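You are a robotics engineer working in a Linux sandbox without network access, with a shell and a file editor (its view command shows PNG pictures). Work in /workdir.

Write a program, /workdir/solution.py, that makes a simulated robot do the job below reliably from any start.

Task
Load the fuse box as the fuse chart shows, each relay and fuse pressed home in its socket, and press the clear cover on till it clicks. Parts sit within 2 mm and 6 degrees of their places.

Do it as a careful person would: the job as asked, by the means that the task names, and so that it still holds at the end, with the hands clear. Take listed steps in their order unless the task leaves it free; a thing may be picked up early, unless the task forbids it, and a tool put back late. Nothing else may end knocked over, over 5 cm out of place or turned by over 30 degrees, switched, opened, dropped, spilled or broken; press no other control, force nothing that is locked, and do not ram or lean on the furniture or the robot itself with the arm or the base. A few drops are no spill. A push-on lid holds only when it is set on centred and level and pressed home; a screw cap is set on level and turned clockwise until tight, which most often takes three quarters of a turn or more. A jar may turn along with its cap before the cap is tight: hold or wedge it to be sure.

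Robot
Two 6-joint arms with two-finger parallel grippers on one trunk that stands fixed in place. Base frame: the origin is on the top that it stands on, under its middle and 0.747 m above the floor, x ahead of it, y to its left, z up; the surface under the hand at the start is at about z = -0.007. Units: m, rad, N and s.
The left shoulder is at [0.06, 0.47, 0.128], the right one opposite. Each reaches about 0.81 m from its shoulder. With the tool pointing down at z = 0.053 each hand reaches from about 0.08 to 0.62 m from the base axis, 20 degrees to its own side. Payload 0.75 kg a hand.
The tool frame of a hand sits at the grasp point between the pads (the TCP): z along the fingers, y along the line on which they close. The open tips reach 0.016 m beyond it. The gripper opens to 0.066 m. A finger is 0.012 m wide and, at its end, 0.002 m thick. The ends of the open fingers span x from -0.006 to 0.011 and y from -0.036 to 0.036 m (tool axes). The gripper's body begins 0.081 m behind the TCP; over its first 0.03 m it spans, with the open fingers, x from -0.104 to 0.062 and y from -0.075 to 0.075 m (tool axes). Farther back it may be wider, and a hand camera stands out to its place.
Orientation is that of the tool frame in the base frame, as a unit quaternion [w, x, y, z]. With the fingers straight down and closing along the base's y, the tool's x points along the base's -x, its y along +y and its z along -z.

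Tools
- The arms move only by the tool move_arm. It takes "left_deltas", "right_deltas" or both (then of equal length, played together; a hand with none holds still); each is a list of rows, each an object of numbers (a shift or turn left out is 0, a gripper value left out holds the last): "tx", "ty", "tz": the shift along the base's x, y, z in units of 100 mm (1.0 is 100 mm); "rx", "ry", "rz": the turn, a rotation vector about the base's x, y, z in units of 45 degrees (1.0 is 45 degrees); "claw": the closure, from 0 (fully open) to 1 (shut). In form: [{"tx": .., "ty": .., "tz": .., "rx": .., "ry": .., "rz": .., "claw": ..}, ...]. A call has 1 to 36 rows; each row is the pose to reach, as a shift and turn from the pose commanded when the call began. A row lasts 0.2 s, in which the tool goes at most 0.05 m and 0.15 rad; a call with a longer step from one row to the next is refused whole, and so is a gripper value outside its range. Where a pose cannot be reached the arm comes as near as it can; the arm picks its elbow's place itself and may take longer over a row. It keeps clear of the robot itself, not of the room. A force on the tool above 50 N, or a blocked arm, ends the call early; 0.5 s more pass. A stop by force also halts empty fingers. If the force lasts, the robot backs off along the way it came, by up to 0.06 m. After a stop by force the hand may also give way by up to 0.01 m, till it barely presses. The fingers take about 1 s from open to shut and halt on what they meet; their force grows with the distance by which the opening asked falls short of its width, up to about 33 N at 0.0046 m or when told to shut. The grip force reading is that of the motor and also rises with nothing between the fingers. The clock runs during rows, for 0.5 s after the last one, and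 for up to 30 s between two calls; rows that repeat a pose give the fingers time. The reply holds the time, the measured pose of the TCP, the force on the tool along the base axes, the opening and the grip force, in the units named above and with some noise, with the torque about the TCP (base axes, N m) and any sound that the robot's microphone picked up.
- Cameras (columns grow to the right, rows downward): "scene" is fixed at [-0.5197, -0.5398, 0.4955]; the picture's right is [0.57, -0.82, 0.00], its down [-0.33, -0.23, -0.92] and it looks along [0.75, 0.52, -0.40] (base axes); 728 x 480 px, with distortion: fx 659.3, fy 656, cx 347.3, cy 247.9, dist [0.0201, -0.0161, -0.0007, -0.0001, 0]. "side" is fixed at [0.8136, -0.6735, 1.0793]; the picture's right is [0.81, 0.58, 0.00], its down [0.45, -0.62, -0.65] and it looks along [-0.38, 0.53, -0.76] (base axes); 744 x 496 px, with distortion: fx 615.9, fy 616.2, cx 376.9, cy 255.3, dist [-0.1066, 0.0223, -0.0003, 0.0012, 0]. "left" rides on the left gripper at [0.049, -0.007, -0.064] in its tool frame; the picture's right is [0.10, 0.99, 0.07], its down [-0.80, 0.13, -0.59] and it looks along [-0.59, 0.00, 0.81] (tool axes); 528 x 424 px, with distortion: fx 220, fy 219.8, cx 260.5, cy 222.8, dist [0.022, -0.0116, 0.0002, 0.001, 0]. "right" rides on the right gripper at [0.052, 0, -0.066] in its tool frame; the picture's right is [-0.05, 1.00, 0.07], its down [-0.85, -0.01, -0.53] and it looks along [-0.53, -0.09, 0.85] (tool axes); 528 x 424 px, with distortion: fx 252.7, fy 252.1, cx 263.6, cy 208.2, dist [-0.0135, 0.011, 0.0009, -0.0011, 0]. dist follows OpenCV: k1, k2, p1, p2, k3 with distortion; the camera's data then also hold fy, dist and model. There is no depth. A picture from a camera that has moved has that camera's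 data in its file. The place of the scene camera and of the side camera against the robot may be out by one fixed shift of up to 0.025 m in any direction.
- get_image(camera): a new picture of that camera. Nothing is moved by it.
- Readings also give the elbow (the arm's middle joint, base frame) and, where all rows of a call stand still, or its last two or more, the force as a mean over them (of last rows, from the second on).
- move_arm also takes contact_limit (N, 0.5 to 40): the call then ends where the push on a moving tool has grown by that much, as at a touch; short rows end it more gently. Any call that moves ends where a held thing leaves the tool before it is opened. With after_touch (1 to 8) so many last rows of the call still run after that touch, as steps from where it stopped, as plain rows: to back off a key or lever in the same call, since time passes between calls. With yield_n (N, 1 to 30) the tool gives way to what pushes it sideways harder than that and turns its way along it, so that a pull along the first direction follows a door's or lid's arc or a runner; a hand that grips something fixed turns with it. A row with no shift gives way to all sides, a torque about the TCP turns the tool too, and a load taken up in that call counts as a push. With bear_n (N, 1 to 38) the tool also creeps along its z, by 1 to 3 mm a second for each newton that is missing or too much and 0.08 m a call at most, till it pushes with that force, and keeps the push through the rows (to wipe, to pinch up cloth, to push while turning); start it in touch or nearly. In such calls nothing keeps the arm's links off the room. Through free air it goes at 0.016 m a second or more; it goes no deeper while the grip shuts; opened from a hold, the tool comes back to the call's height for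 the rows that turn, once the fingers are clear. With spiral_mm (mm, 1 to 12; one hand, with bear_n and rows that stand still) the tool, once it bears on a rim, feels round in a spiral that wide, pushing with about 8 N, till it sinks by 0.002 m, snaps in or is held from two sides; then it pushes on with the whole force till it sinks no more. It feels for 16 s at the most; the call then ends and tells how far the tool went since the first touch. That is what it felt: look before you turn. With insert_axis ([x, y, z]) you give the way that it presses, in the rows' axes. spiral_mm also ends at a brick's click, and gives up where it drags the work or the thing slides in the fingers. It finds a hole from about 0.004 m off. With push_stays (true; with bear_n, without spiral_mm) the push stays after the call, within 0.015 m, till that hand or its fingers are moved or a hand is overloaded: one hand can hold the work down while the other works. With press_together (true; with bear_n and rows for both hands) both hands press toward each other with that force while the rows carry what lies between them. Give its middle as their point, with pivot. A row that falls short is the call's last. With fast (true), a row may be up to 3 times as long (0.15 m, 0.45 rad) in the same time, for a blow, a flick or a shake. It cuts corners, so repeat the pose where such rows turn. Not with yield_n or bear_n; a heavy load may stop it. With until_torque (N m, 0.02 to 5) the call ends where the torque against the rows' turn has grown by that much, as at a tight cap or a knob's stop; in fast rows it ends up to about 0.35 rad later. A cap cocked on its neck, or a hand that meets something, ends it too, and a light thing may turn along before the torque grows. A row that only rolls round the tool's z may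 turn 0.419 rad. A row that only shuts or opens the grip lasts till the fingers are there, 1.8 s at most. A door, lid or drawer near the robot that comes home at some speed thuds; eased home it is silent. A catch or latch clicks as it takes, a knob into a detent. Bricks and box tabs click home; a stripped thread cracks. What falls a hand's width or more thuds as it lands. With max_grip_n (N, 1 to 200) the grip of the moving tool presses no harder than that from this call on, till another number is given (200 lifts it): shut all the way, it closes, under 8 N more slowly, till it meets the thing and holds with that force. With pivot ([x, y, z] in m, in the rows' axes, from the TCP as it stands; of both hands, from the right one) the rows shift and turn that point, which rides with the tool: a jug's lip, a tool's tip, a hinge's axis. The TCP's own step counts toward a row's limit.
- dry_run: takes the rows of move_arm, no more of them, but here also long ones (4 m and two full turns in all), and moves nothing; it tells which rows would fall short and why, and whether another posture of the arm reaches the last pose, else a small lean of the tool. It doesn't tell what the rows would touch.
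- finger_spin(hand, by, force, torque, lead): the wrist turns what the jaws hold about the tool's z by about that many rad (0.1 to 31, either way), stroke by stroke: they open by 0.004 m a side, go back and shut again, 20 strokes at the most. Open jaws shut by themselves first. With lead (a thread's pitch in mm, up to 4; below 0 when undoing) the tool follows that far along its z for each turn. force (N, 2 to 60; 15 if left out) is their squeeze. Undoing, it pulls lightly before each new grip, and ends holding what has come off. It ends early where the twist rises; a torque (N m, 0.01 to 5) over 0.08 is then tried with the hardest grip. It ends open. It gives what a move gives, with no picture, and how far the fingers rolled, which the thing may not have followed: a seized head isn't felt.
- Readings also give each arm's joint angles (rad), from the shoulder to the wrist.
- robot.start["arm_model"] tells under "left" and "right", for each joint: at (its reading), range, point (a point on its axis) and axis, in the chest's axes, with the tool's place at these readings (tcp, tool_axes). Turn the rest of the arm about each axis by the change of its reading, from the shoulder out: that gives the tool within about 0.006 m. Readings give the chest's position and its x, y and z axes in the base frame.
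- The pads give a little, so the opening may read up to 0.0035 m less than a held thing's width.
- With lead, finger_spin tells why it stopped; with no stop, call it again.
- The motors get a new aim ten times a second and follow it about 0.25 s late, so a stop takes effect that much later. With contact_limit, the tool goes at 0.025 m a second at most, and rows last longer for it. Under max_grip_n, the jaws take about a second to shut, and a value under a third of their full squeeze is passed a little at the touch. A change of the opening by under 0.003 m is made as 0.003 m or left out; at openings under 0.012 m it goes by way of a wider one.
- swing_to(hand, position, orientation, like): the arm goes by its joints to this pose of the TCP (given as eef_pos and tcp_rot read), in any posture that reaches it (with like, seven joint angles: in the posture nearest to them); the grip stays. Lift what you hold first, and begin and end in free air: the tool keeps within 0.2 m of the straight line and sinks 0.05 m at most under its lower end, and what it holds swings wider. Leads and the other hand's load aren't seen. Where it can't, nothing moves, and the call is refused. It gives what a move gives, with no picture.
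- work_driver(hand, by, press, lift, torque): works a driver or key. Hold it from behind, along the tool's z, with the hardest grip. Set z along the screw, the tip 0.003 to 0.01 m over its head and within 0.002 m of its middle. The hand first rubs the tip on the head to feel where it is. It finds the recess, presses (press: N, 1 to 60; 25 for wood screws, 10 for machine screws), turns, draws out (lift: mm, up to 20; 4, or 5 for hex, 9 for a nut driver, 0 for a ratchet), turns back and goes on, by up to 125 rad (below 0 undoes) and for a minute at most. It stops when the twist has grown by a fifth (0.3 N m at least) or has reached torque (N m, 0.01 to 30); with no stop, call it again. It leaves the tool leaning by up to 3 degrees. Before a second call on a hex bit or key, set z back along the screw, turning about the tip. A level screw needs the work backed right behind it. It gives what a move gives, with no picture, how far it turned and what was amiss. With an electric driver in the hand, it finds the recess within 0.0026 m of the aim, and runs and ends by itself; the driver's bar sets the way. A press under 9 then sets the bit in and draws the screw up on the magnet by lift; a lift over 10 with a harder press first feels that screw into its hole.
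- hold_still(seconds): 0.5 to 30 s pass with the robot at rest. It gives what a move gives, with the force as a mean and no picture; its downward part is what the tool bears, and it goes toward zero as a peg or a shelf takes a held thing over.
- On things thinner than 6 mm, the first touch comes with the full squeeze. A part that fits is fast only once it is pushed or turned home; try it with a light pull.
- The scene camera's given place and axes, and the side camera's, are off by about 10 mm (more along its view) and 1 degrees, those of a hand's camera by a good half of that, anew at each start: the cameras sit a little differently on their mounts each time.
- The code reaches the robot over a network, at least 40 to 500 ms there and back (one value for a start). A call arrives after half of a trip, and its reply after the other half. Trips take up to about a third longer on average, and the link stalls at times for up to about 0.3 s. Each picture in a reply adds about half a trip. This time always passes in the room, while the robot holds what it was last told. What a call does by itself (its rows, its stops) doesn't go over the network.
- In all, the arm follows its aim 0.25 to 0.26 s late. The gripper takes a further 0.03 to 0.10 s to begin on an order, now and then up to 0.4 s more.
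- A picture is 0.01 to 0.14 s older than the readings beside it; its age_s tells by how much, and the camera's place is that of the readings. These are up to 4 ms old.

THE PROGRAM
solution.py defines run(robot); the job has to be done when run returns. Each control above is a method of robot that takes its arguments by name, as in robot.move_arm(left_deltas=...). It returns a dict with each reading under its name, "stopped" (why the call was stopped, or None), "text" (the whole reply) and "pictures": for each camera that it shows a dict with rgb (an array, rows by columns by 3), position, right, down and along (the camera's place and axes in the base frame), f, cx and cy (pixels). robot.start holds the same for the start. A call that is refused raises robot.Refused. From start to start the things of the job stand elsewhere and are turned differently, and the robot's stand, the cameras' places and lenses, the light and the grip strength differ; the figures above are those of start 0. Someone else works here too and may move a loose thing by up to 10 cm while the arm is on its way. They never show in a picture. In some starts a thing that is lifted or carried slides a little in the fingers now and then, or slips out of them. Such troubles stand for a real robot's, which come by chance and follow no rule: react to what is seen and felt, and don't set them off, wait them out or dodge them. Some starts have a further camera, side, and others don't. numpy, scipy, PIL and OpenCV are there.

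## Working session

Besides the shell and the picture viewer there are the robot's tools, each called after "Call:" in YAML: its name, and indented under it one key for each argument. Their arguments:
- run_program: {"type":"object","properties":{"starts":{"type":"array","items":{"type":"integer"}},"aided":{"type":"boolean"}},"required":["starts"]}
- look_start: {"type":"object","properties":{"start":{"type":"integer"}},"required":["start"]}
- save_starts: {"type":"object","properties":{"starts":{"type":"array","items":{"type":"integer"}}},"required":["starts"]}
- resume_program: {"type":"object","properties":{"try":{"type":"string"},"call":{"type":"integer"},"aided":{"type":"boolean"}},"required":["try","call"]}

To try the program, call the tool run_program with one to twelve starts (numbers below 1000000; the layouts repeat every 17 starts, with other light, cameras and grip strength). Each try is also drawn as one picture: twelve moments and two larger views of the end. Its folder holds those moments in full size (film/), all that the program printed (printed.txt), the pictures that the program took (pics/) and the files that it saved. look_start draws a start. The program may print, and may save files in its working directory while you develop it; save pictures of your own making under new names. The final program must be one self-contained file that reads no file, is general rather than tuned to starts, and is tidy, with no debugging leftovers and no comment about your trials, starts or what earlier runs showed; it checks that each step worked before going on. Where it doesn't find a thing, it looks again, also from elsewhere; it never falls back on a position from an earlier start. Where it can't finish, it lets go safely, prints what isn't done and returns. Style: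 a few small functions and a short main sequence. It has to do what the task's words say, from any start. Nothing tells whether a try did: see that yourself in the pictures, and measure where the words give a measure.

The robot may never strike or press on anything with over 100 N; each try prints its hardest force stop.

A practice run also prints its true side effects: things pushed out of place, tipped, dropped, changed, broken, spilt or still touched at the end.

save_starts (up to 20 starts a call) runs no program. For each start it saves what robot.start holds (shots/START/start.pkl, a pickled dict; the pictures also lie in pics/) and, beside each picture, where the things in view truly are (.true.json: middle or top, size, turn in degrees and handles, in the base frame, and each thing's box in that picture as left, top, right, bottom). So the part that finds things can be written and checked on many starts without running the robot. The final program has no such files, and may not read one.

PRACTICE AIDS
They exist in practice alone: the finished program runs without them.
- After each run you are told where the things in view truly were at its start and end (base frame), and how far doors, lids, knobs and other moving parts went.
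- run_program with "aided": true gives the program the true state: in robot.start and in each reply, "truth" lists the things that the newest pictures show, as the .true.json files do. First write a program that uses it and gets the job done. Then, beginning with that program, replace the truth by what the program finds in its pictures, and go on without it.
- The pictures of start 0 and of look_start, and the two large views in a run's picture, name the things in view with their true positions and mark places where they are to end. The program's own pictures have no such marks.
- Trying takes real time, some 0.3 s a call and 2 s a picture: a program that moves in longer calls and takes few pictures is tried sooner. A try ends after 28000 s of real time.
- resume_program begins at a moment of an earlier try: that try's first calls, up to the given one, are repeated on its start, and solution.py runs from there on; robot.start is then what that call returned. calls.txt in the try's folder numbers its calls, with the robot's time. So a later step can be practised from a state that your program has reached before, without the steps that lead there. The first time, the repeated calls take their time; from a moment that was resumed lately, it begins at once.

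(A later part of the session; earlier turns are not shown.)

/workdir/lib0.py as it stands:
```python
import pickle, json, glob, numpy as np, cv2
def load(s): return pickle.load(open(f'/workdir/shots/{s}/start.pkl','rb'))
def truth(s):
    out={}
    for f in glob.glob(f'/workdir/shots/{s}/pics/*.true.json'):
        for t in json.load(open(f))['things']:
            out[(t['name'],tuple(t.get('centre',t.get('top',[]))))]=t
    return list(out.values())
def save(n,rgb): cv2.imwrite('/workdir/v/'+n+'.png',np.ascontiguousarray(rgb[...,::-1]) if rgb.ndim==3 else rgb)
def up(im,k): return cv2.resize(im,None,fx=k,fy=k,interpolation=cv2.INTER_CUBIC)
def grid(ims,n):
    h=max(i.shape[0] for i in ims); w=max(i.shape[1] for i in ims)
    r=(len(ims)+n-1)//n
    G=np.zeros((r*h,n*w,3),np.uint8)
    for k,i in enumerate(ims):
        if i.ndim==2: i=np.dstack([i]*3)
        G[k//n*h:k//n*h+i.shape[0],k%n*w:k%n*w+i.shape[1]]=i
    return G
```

View /workdir/v/g0.png

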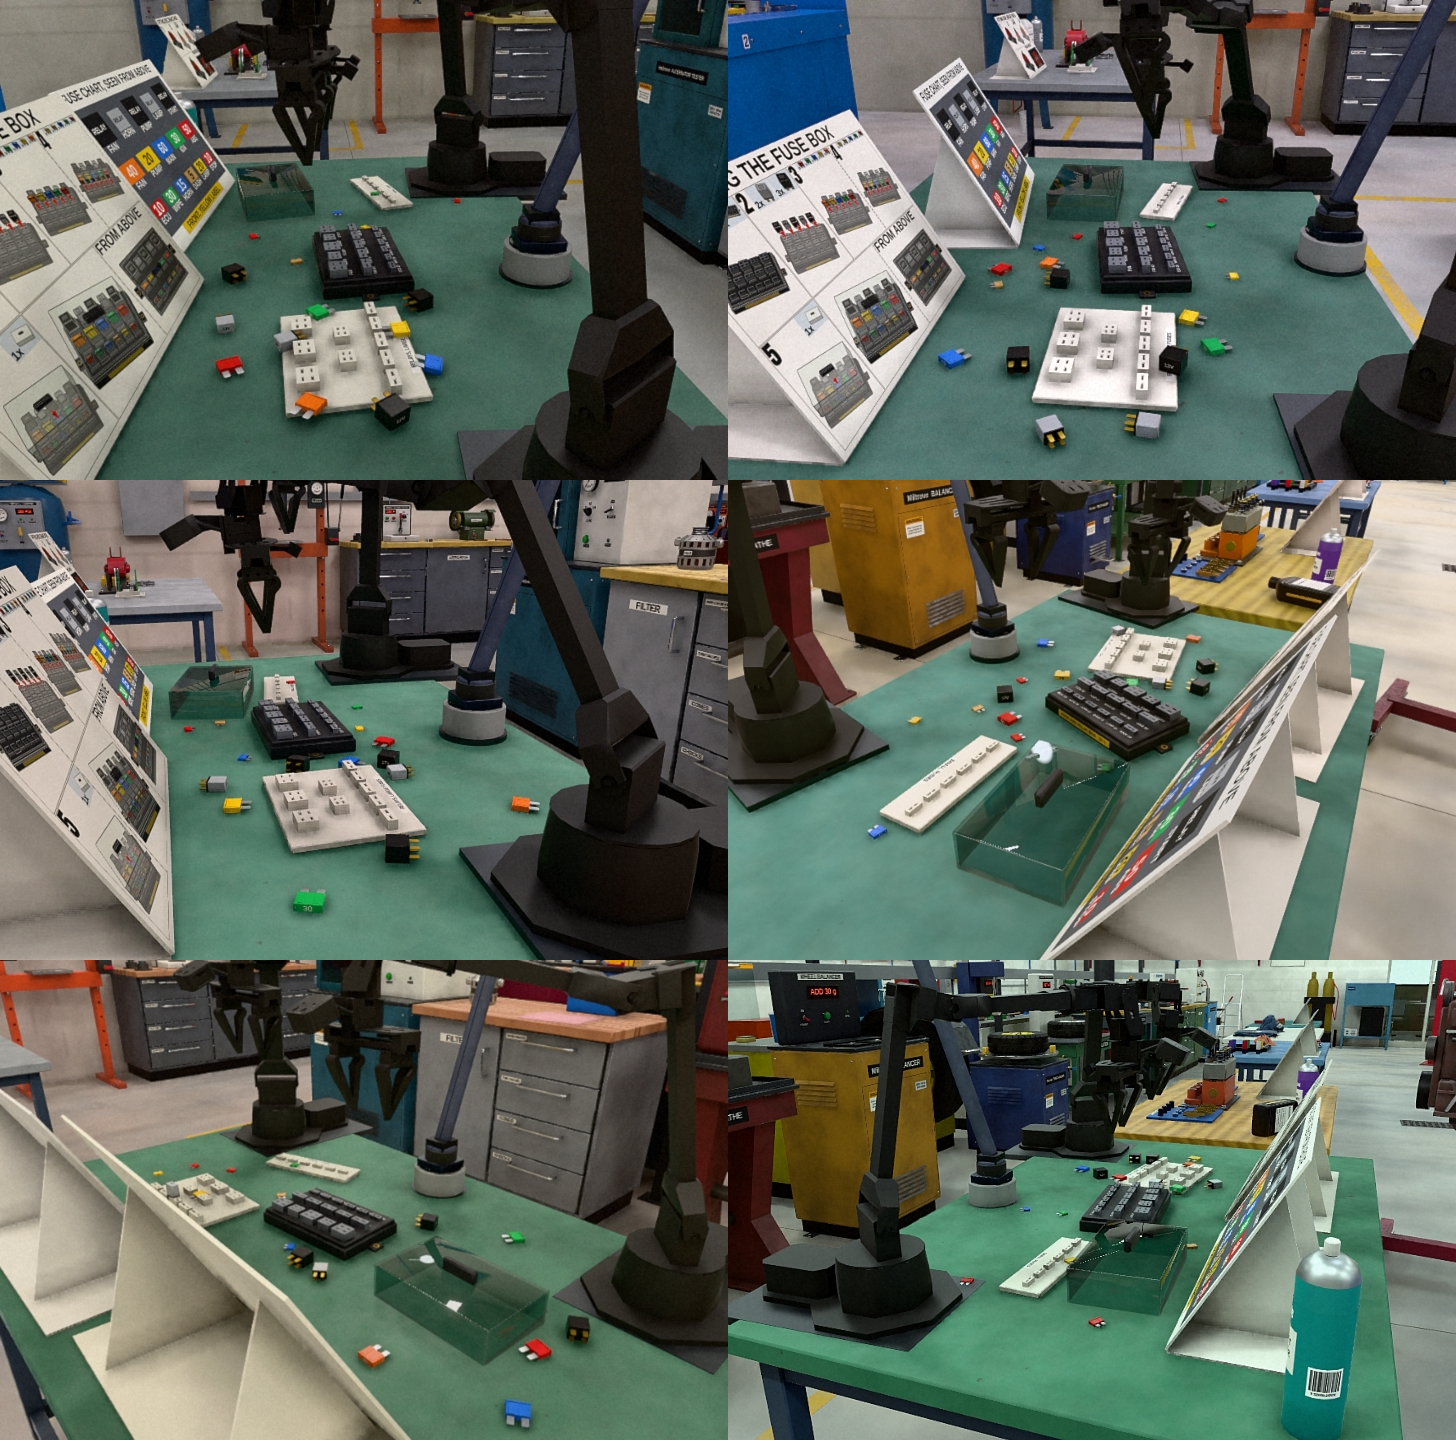

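View /workdir/v/g1.png

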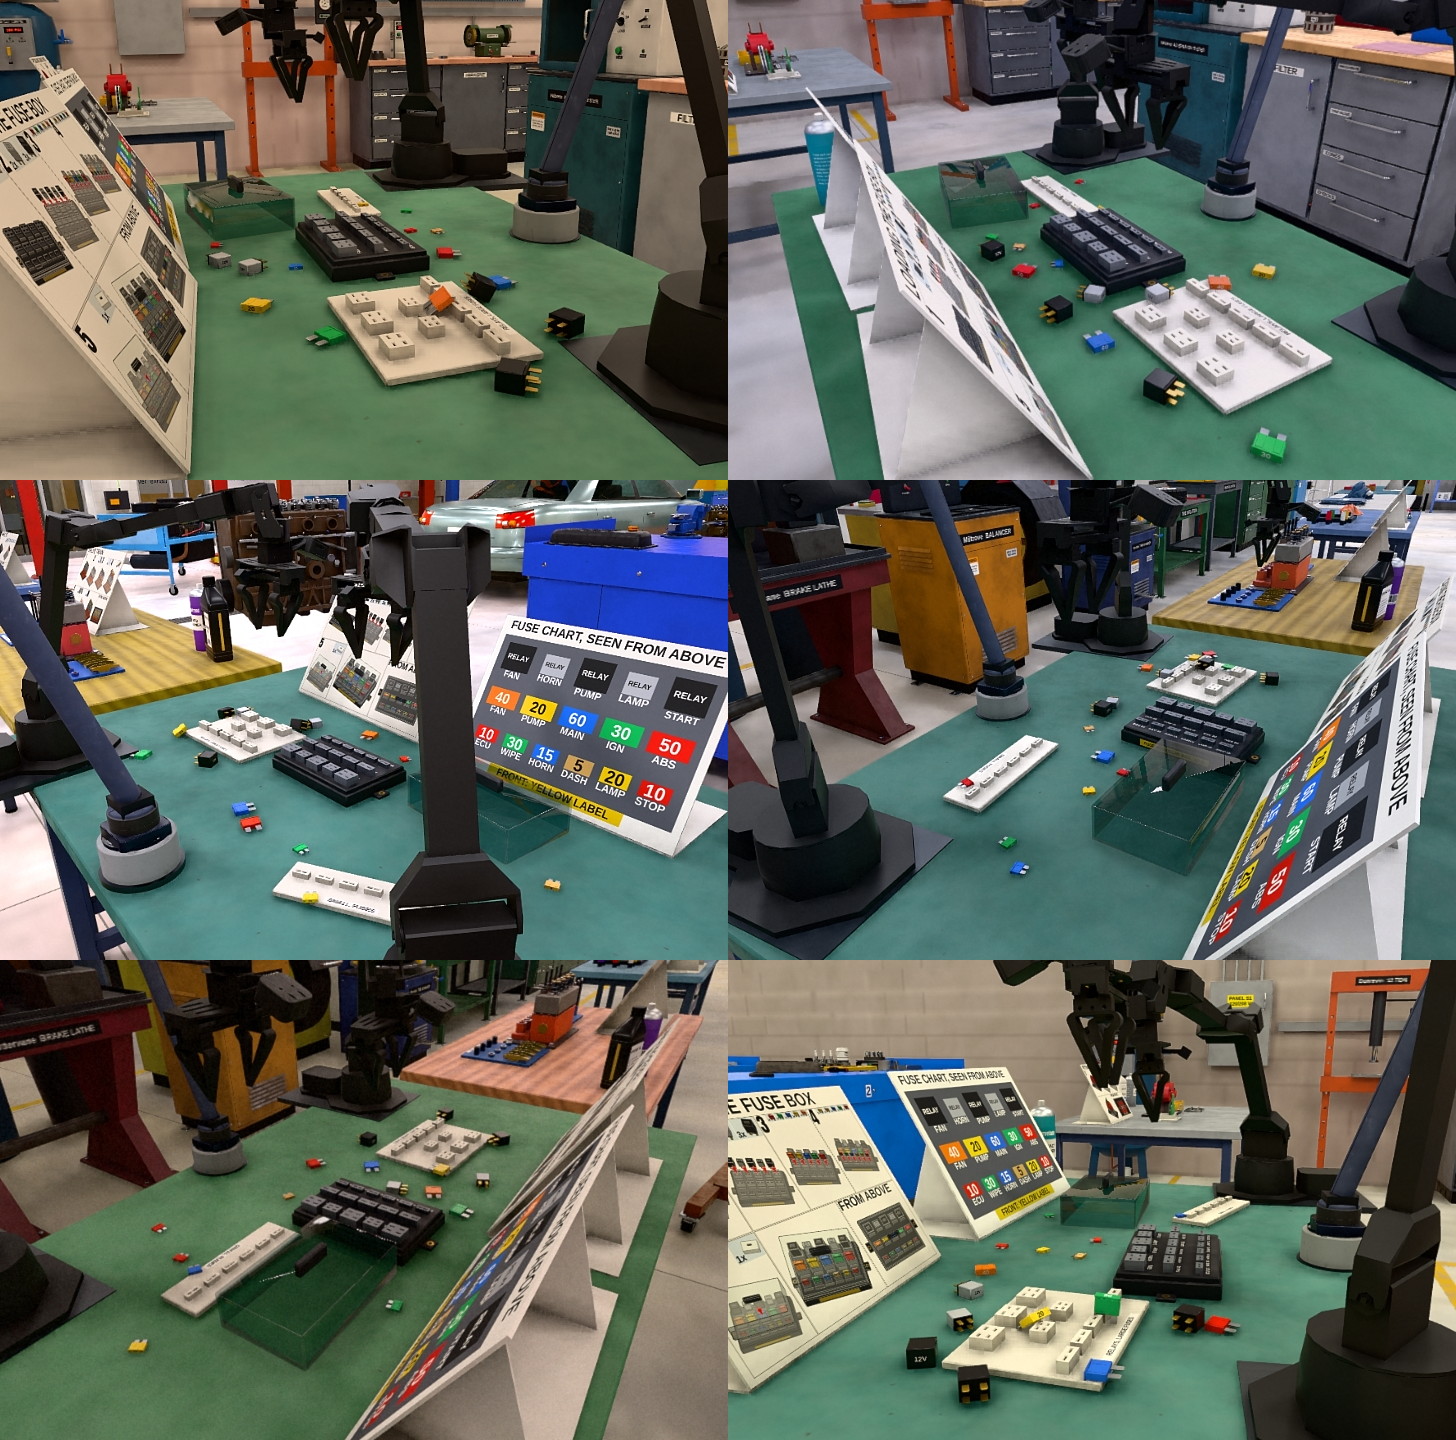

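View /workdir/v/g2.png

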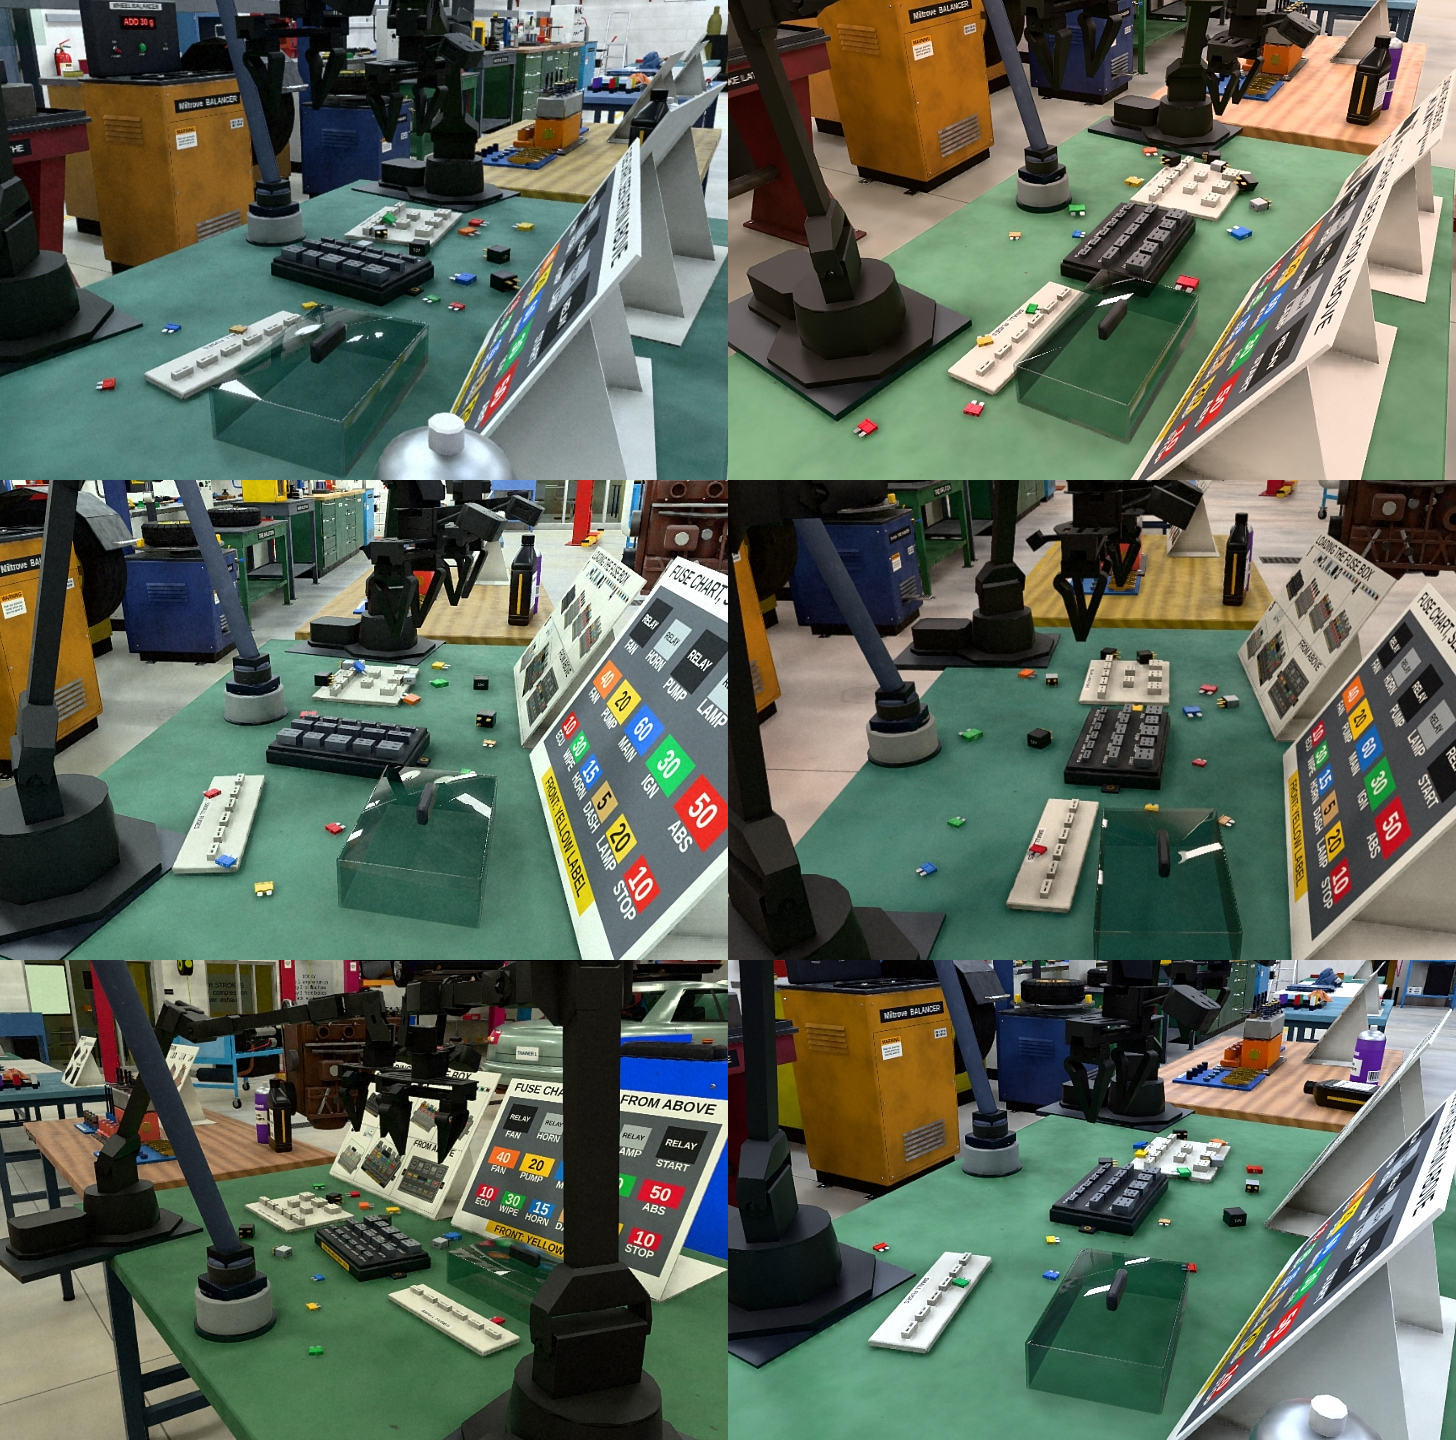

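View /workdir/v/h0.png

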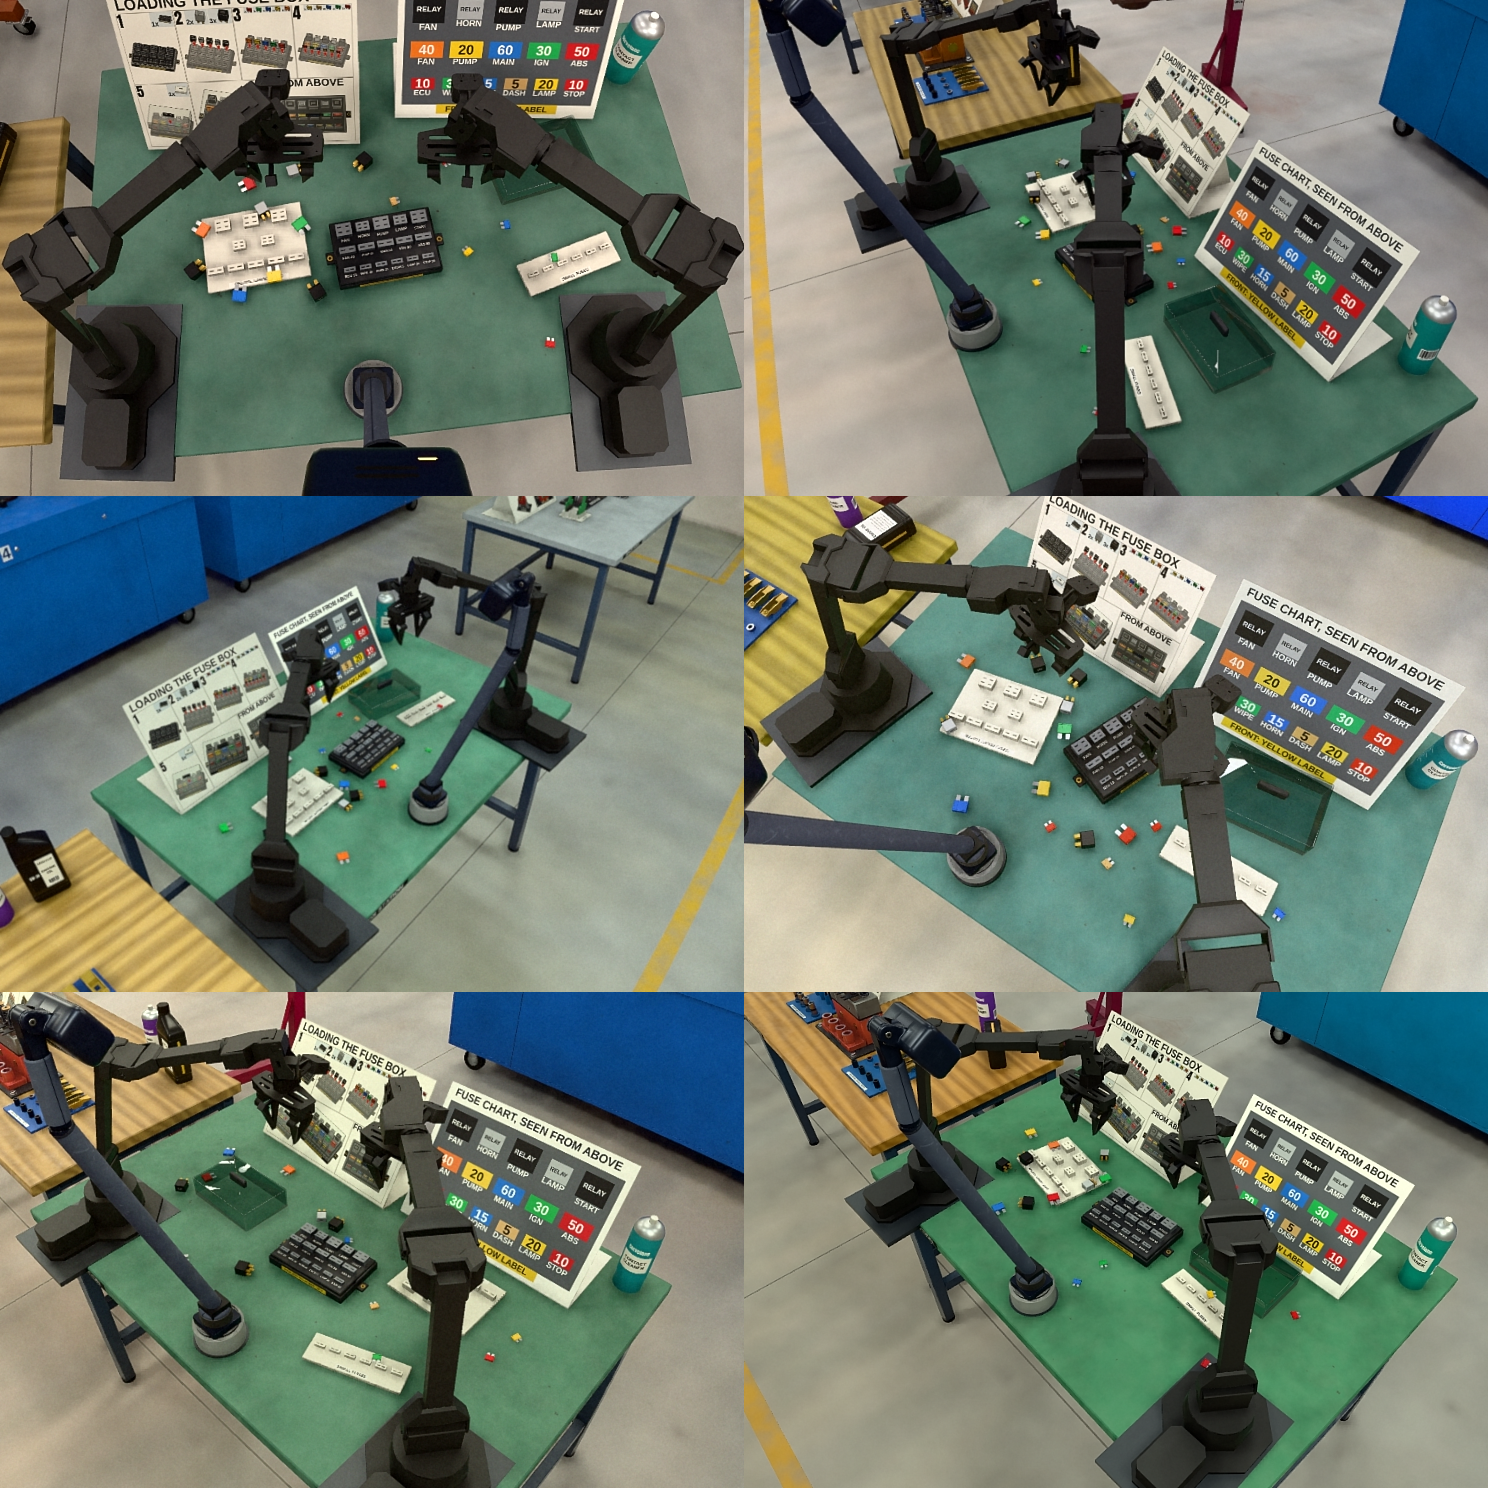

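```bash
cd /workdir; python3 -c "
from lib0 import *
for s in range(20):
    T=truth(s)
    b=[t for t in T if t['name']=='fuse box'][0]
    z0=b['foot_top_z'][0]
    print(s,b['size'],{t['name'][:5]:t['size'] for t in T if t['name']!='fuse box'})
    print('    ',[(t['name'][:5],t['centre'],t['yaw'],t['tilt'],round(t['foot_top_z'][0]-z0,3)) for t in T if t['name']!='fuse box' and (t['tilt']!=90 or t['foot_top_z'][0]-z0>0.0015)])
import collections
print(collections.Counter(t['name'] for t in truth(3)))
"; python3 -c "import matplotlib; print(matplotlib.__version__)"; pip list 2>/dev/null; free -g; which gcc g++ clang cc
```

```text
0 [0.23, 0.13, 0.04] {'power': [0.026, 0.02, 0.035], 'micro': [0.021, 0.014, 0.034], 'large': [0.027, 0.008, 0.032], 'small': [0.018, 0.005, 0.018]}
     []
1 [0.232, 0.131, 0.041] {'power': [0.026, 0.021, 0.036], 'micro': [0.022, 0.015, 0.035], 'large': [0.027, 0.008, 0.032], 'small': [0.018, 0.005, 0.018]}
     [('power', [0.234, 0.338, 0.01], -141.0, 98, 0.0), ('micro', [0.348, 0.209, 0.013], 120.0, 90, 0.009), ('large', [0.317, 0.334, 0.01], -30.0, 90, 0.009), ('large', [0.221, 0.184, 0.01], -81.0, 90, 0.009), ('large', [0.186, 0.25, 0.005], -98.0, 104, 0.0), ('large', [0.317, 0.132, 0.01], 128.0, 90, 0.009), ('small', [0.24, -0.357, 0.009], 2.0, 90, 0.009)]
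2 [0.234, 0.132, 0.041] {'power': [0.026, 0.021, 0.036], 'micro': [0.022, 0.015, 0.035], 'large': [0.027, 0.008, 0.032], 'small': [0.018, 0.005, 0.018]}
     [('power', [0.272, 0.321, 0.015], 155.0, 90, 0.009)]
3 [0.233, 0.131, 0.041] {'power': [0.026, 0.021, 0.036], 'micro': [0.022, 0.015, 0.035], 'large': [0.027, 0.008, 0.032], 'small': [0.018, 0.005, 0.018]}
     [('power', [0.305, 0.104, 0.005], -29.0, 99, 0.0)]
4 [0.256, 0.144, 0.045] {'power': [0.029, 0.023, 0.039], 'micro': [0.024, 0.016, 0.038], 'large': [0.03, 0.009, 0.035], 'small': [0.02, 0.005, 0.02]}
     [('micro', [0.14, 0.267, 0.009], -11.0, 90, 0.011)]
5 [0.23, 0.13, 0.04] {'power': [0.026, 0.02, 0.035], 'micro': [0.021, 0.014, 0.034], 'large': [0.027, 0.008, 0.032], 'small': [0.018, 0.005, 0.018]}
     [('micro', [0.437, -0.262, 0.028], 97.0, 0, 0.012), ('large', [0.396, -0.247, 0.013], -84.0, 90, 0.01), ('small', [0.164, -0.263, 0.011], 125.0, 90, 0.01)]
6 [0.246, 0.139, 0.043] {'power': [0.028, 0.022, 0.038], 'micro': [0.023, 0.015, 0.037], 'large': [0.029, 0.009, 0.034], 'small': [0.019, 0.005, 0.019]}
     [('power', [0.266, 0.354, 0.021], -1.0, 90, 0.01), ('micro', [0.322, 0.161, 0.018], -95.0, 90, 0.01), ('large', [0.357, 0.339, 0.014], 159.0, 90, 0.01), ('large', [0.37, 0.156, 0.014], -19.0, 90, 0.01), ('large', [0.222, 0.186, 0.014], 155.0, 90, 0.01), ('small', [0.279, -0.278, 0.012], -126.0, 90, 0.01)]
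7 [0.242, 0.137, 0.043] {'power': [0.027, 0.021, 0.037], 'micro': [0.022, 0.015, 0.036], 'large': [0.028, 0.009, 0.033], 'small': [0.019, 0.005, 0.019]}
     [('power', [0.205, 0.233, 0.017], -103.0, 116, 0.0), ('large', [0.27, 0.277, 0.02], 90.0, 55, 0.006), ('small', [0.246, -0.224, 0.012], 180.0, 90, 0.009)]
8 [0.267, 0.151, 0.047] {'power': [0.03, 0.024, 0.041], 'micro': [0.025, 0.017, 0.04], 'large': [0.031, 0.01, 0.037], 'small': [0.02, 0.006, 0.021]}
     [('micro', [0.335, 0.194, 0.016], 93.0, 90, 0.011), ('large', [0.236, 0.212, 0.012], 144.0, 90, 0.011), ('small', [0.217, -0.125, 0.006], 41.0, 68, -0.003)]
9 [0.238, 0.135, 0.042] {'power': [0.027, 0.021, 0.037], 'micro': [0.022, 0.015, 0.036], 'large': [0.028, 0.009, 0.033], 'small': [0.018, 0.005, 0.018]}
     [('power', [0.388, 0.396, 0.006], 176.0, 99, 0.0), ('micro', [0.416, 0.368, 0.009], -94.0, 90, 0.01), ('small', [0.107, -0.221, 0.004], -42.0, 90, 0.01)]
10 [0.245, 0.139, 0.043] {'power': [0.028, 0.022, 0.038], 'micro': [0.023, 0.015, 0.037], 'large': [0.029, 0.009, 0.034], 'small': [0.019, 0.005, 0.019]}
     [('micro', [0.247, 0.267, 0.016], 81.0, 90, 0.01), ('power', [0.317, 0.347, 0.019], 163.0, 90, 0.01), ('large', [0.273, 0.4, 0.013], 81.0, 90, 0.01), ('large', [0.366, 0.362, 0.013], 164.0, 90, 0.01), ('small', [0.111, -0.262, 0.011], 161.0, 90, 0.01)]
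11 [0.253, 0.143, 0.044] {'power': [0.029, 0.022, 0.039], 'micro': [0.023, 0.016, 0.038], 'large': [0.03, 0.009, 0.035], 'small': [0.019, 0.005, 0.019]}
     [('large', [0.407, 0.19, 0.013], 85.0, 90, 0.011), ('small', [0.238, -0.28, 0.011], 56.0, 90, 0.011)]
12 [0.248, 0.14, 0.044] {'power': [0.028, 0.022, 0.038], 'micro': [0.023, 0.016, 0.037], 'large': [0.029, 0.009, 0.034], 'small': [0.019, 0.005, 0.019]}
     [('large', [0.389, 0.334, 0.018], -120.0, 53, 0.007), ('large', [0.295, 0.427, 0.012], 86.0, 90, 0.01), ('large', [0.308, 0.309, 0.026], 176.0, 6, 0.009), ('small', [0.238, -0.2, 0.011], -149.0, 90, 0.01)]
13 [0.246, 0.139, 0.043] {'power': [0.028, 0.022, 0.038], 'micro': [0.023, 0.015, 0.037], 'large': [0.029, 0.009, 0.034], 'small': [0.019, 0.005, 0.019]}
     [('micro', [0.161, 0.108, 0.013], -127.0, 90, 0.01), ('large', [0.132, 0.175, 0.014], 111.0, 59, 0.007), ('small', [0.289, -0.298, 0.008], 21.0, 90, 0.01)]
14 [0.265, 0.149, 0.046] {'power': [0.03, 0.023, 0.041], 'micro': [0.025, 0.017, 0.039], 'large': [0.031, 0.01, 0.036], 'small': [0.02, 0.006, 0.02]}
     [('power', [0.312, 0.254, 0.01], 155.0, 101, 0.0), ('power', [0.13, 0.27, 0.012], 160.0, 90, 0.011), ('micro', [0.236, 0.304, 0.009], -92.0, 90, 0.011), ('small', [0.229, -0.298, 0.003], -68.0, 90, 0.011), ('small', [0.217, -0.387, 0.003], 57.0, 90, 0.011)]
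15 [0.241, 0.136, 0.042] {'power': [0.027, 0.021, 0.037], 'micro': [0.022, 0.015, 0.036], 'large': [0.028, 0.009, 0.033], 'small': [0.018, 0.005, 0.019]}
     [('micro', [0.046, 0.268, 0.015], 97.0, 90, 0.009), ('micro', [0.2, 0.231, 0.015], 16.0, 90, 0.009), ('power', [0.055, 0.16, 0.018], -85.0, 90, 0.009), ('large', [0.228, 0.148, 0.005], 79.0, 102, 0.0), ('large', [0.093, 0.243, 0.019], -82.0, 48, 0.006), ('small', [0.225, -0.398, 0.01], -6.0, 90, 0.009)]
16 [0.24, 0.135, 0.042] {'power': [0.027, 0.021, 0.037], 'micro': [0.022, 0.015, 0.036], 'large': [0.028, 0.009, 0.033], 'small': [0.018, 0.005, 0.018]}
     [('power', [0.369, 0.383, 0.016], -72.0, 90, 0.009)]
17 [0.23, 0.13, 0.04] {'power': [0.026, 0.02, 0.035], 'micro': [0.021, 0.014, 0.034], 'large': [0.027, 0.008, 0.032], 'small': [0.018, 0.005, 0.018]}
     []
18 [0.232, 0.131, 0.041] {'power': [0.026, 0.021, 0.036], 'micro': [0.022, 0.015, 0.035], 'large': [0.027, 0.008, 0.032], 'small': [0.018, 0.005, 0.018]}
     [('power', [0.231, 0.335, 0.01], -145.0, 99, 0.0), ('micro', [0.348, 0.209, 0.013], 120.0, 90, 0.009), ('large', [0.317, 0.334, 0.01], -30.0, 90, 0.009), ('large', [0.221, 0.184, 0.01], -81.0, 90, 0.009), ('large', [0.186, 0.25, 0.005], -97.0, 104, 0.0), ('large', [0.317, 0.132, 0.01], 128.0, 90, 0.009), ('small', [0.24, -0.357, 0.009], 2.0, 90, 0.009)]
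19 [0.234, 0.132, 0.041] {'power': [0.026, 0.021, 0.036], 'micro': [0.022, 0.015, 0.035], 'large': [0.027, 0.008, 0.032], 'small': [0.018, 0.005, 0.018]}
     [('power', [0.272, 0.321, 0.015], 155.0, 90, 0.009)]
Counter({'large blade fuse': 5, 'small blade fuse': 5, 'power relay': 3, 'micro relay': 2, 'fuse box': 1})
               total        used        free      shared  buff/cache   available
Mem:               3           0           3           0           0           3
Swap:              0           0           0Traceback (most recent call last):
  File "<string>", line 1, in <module>
    import matplotlib; print(matplotlib.__version__)
    ^^^^^^^^^^^^^^^^^
ModuleNotFoundError: No module named 'matplotlib'
which: no gcc in (/usr/local/sbin:/usr/local/bin:/usr/sbin:/usr/bin:/sbin:/bin)
which: no g++ in (/usr/local/sbin:/usr/local/bin:/usr/sbin:/usr/bin:/sbin:/bin)
which: no clang in (/usr/local/sbin:/usr/local/bin:/usr/sbin:/usr/bin:/sbin:/bin)
which: no cc in (/usr/local/sbin:/usr/local/bin:/usr/sbin:/usr/bin:/sbin:/bin)
```

```bash
cd /workdir; cat > solution.py <<'E'
import time, os, pickle, numpy as np
def run(robot):
    print(os.getcwd(), [m for m in dir(robot) if not m.startswith('_')])
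    print(robot.start.get('truth'))
    t=time.time()
    r=robot.move_arm(left_deltas=[{'tz':-0.3},{'tz':-0.6},{'tz':-0.9}])
    print(time.time()-t, r['text'], list(r), list(r['pictures']))
    for k in range(2):
        t=time.time()
        r=robot.hold_still(seconds=1.0)
        print(time.time()-t, r['time'], r['left_eef_pos'], r['left_joint angles'], r['left_contact_force'])
    t=time.time()
    r=robot.get_image(camera='left')
    print(time.time()-t, r['text'], list(r), {k:v for k,v in r['pictures']['left'].items() if k!='rgb'})
    for ax in ('tx','ty','tz'):
        for d in [0.01]*8+[-0.01]*12:
            t=time.time()
            r=robot.move_arm(left_deltas=[{ax:d}])
            print(ax,d,round(time.time()-t,2), r['time'], r['left_eef_pos'], r['left_joint angles'], r['left_contact_force'])
    for c in (0.5,1.0):
        r=robot.move_arm(left_deltas=[{'claw':c}],right_deltas=[{'claw':c}])
        print(r['time'],r['left_gripper_width'],r['left_gripper_force'])
        robot.get_image(camera='left'); robot.get_image(camera='right')
    r=robot.dry_run(left_deltas=[{'tx':1},{'tx':4}])
    print(r)
E
```

```text
(no output)
```

Call:
run_program:
  starts: [0]
  aided: true

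```text
start 0: the program ran to its end; ended at 72 s after 71 calls; force stops 0; side effects: none; picture: runs/002_start0/film.png
truly, at the start (base frame, m): fuse box middle [0.303, 0.045, 0.013], turned -110.0 degrees; power relay middle [0.208, 0.276, 0.003], turned 134.0 degrees; micro relay middle [0.422, -0.018, 0.0], turned -89.0 degrees; power relay middle [0.425, 0.136, 0.003], turned 26.0 degrees; micro relay middle [0.196, 0.155, 0.0], turned 11.0 degrees; power relay middle [0.468, 0.316, 0.003], turned -171.0 degrees; large blade fuse middle [0.494, 0.246, -0.003], turned -131.0 degrees; large blade fuse middle [0.504, 0.175, -0.003], turned 146.0 degrees; large blade fuse middle [0.468, -0.002, -0.003], turned -17.0 degrees; large blade fuse middle [0.523, 0.435, -0.003], turned 147.0 degrees; large blade fuse middle [0.532, 0.33, -0.003], turned 55.0 degrees; small blade fuse middle [0.433, -0.264, -0.005], turned 66.0 degrees; small blade fuse middle [0.026, -0.137, -0.005], turned -36.0 degrees; small blade fuse middle [0.171, 0.03, -0.005], turned 79.0 degrees; small blade fuse middle [0.208, -0.364, -0.005], turned 174.0 degrees; small blade fuse middle [0.103, -0.042, -0.005], turned -105.0 degrees
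truly, at the end (base frame, m): fuse box middle [0.303, 0.045, 0.013], turned -110.0 degrees; power relay middle [0.208, 0.276, 0.003], turned 134.0 degrees; micro relay middle [0.422, -0.018, 0.0], turned -89.0 degrees; power relay middle [0.425, 0.136, 0.003], turned 26.0 degrees; micro relay middle [0.196, 0.155, 0.0], turned 11.0 degrees; power relay middle [0.468, 0.316, 0.003], turned -171.0 degrees; large blade fuse middle [0.494, 0.246, -0.003], turned -131.0 degrees; large blade fuse middle [0.504, 0.175, -0.003], turned 146.0 degrees; large blade fuse middle [0.468, -0.002, -0.003], turned -17.0 degrees; large blade fuse middle [0.523, 0.435, -0.003], turned 147.0 degrees; large blade fuse middle [0.532, 0.33, -0.003], turned 55.0 degrees; small blade fuse middle [0.433, -0.264, -0.005], turned 66.0 degrees; small blade fuse middle [0.026, -0.137, -0.005], turned -36.0 degrees; small blade fuse middle [0.171, 0.03, -0.005], turned 79.0 degrees; small blade fuse middle [0.208, -0.364, -0.005], turned 174.0 degrees; small blade fuse middle [0.103, -0.042, -0.005], turned -105.0 degrees
 short by 0.217 m and 0.0 rad; no clear posture reaches the last pose from here)', 'truth': [{'name': 'fuse box', 'centre': [0.303, 0.045, 0.013], 'size': [0.23, 0.13, 0.04], 'yaw': -110.0, 'tilt': 0, 'foot_top_z': [-0.007, 0.033]}, {'name': 'power relay', 'centre': [0.208, 0.276, 0.003], 'size': [0.026, 0.02, 0.035], 'yaw': 134.0, 'tilt': 90, 'foot_top_z': [-0.007, 0.013]}, {'name': 'micro relay', 'centre': [0.422, -0.018, 0.0], 'size': [0.021, 0.014, 0.034], 'yaw': -89.0, 'tilt': 90, 'foot_top_z': [-0.007, 0.007]}, {'name': 'power relay', 'centre': [0.425, 0.136, 0.003], 'size': [0.026, 0.02, 0.035], 'yaw': 26.0, 'tilt': 90, 'foot_top_z': [-0.007, 0.013]}, {'name': 'micro relay',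 'centre': [0.196, 0.155, 0.0], 'size': [0.021, 0.014, 0.034], 'yaw': 11.0, 'tilt': 90, 'foot_top_z': [-0.007, 0.007]}, {'name': 'power relay', 'centre': [0.468, 0.316, 0.003], 'size': [0.026, 0.02, 0.035], 'yaw': -171.0, 'tilt': 90, 'foot_top_z': [-0.007, 0.013]}, {'name': 'large blade fuse', 'centre': [0.494, 0.246, -0.003], 'size': [0.027, 0.008, 0.032], 'yaw': -131.0, 'tilt': 90, 'foot_top_z': [-0.007, 0.001]}, {'name': 'large blade fuse', 'centre': [0.504, 0.175, -0.003], 'size': [0.027, 0.008, 0.032], 'yaw': 146.0, 'tilt': 90, 'foot_top_z': [-0.007, 0.001]}, {'name': 'large blade fuse', 'centre': [0.468, -0.002, -0.003], 'size': [0.027, 0.008, 0.032], 'yaw': -17.0, 'tilt': 90, 'foot_top_z': [-0.007, 0.001]}, {'name': 'large blade fuse', 'centre': [0.523, 0.435, -0.003], 'size': [0.027, 0.008, 0.032], 'yaw': 147.0, 'tilt': 90, 'foot_top_z': [-0.007, 0.001]}, {'name': 'large blade fuse', 'centre': [0.532, 0.33, -0.003], 'size': [0.027, 0.008, 0.032], 'yaw': 55.0, 'tilt': 90, 'foot_top_z': [-0.007, 0.001]}, {'name': 'small blade fuse', 'centre': [0.433, -0.264, -0.005], 'size': [0.018, 0.005, 0.018], 'yaw': 66.0, 'tilt': 90, 'foot_top_z': [-0.007, -0.003]}, {'name': 'small blade fuse', 'centre': [0.026, -0.137, -0.005], 'size': [0.018, 0.005, 0.018], 'yaw': -36.0, 'tilt': 90, 'foot_top_z': [-0.007, -0.003]}, {'name': 'small blade fuse', 'centre': [0.171, 0.03, -0.005], 'size': [0.018, 0.005, 0.018], 'yaw': 79.0, 'tilt': 90, 'foot_top_z': [-0.007, -0.003]}, {'name': 'small blade fuse', 'centre': [0.208, -0.364, -0.005], 'size': [0.018, 0.005, 0.018], 'yaw': 174.0, 'tilt': 90, 'foot_top_z': [-0.007, -0.003]}, {'name': 'small blade fuse', 'centre': [0.103, -0.042, -0.005], 'size': [0.018, 0.005, 0.018], 'yaw': -105.0, 'tilt': 90, 'foot_top_z': [-0.007, -0.003]}], 'pictures':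 {}}
```

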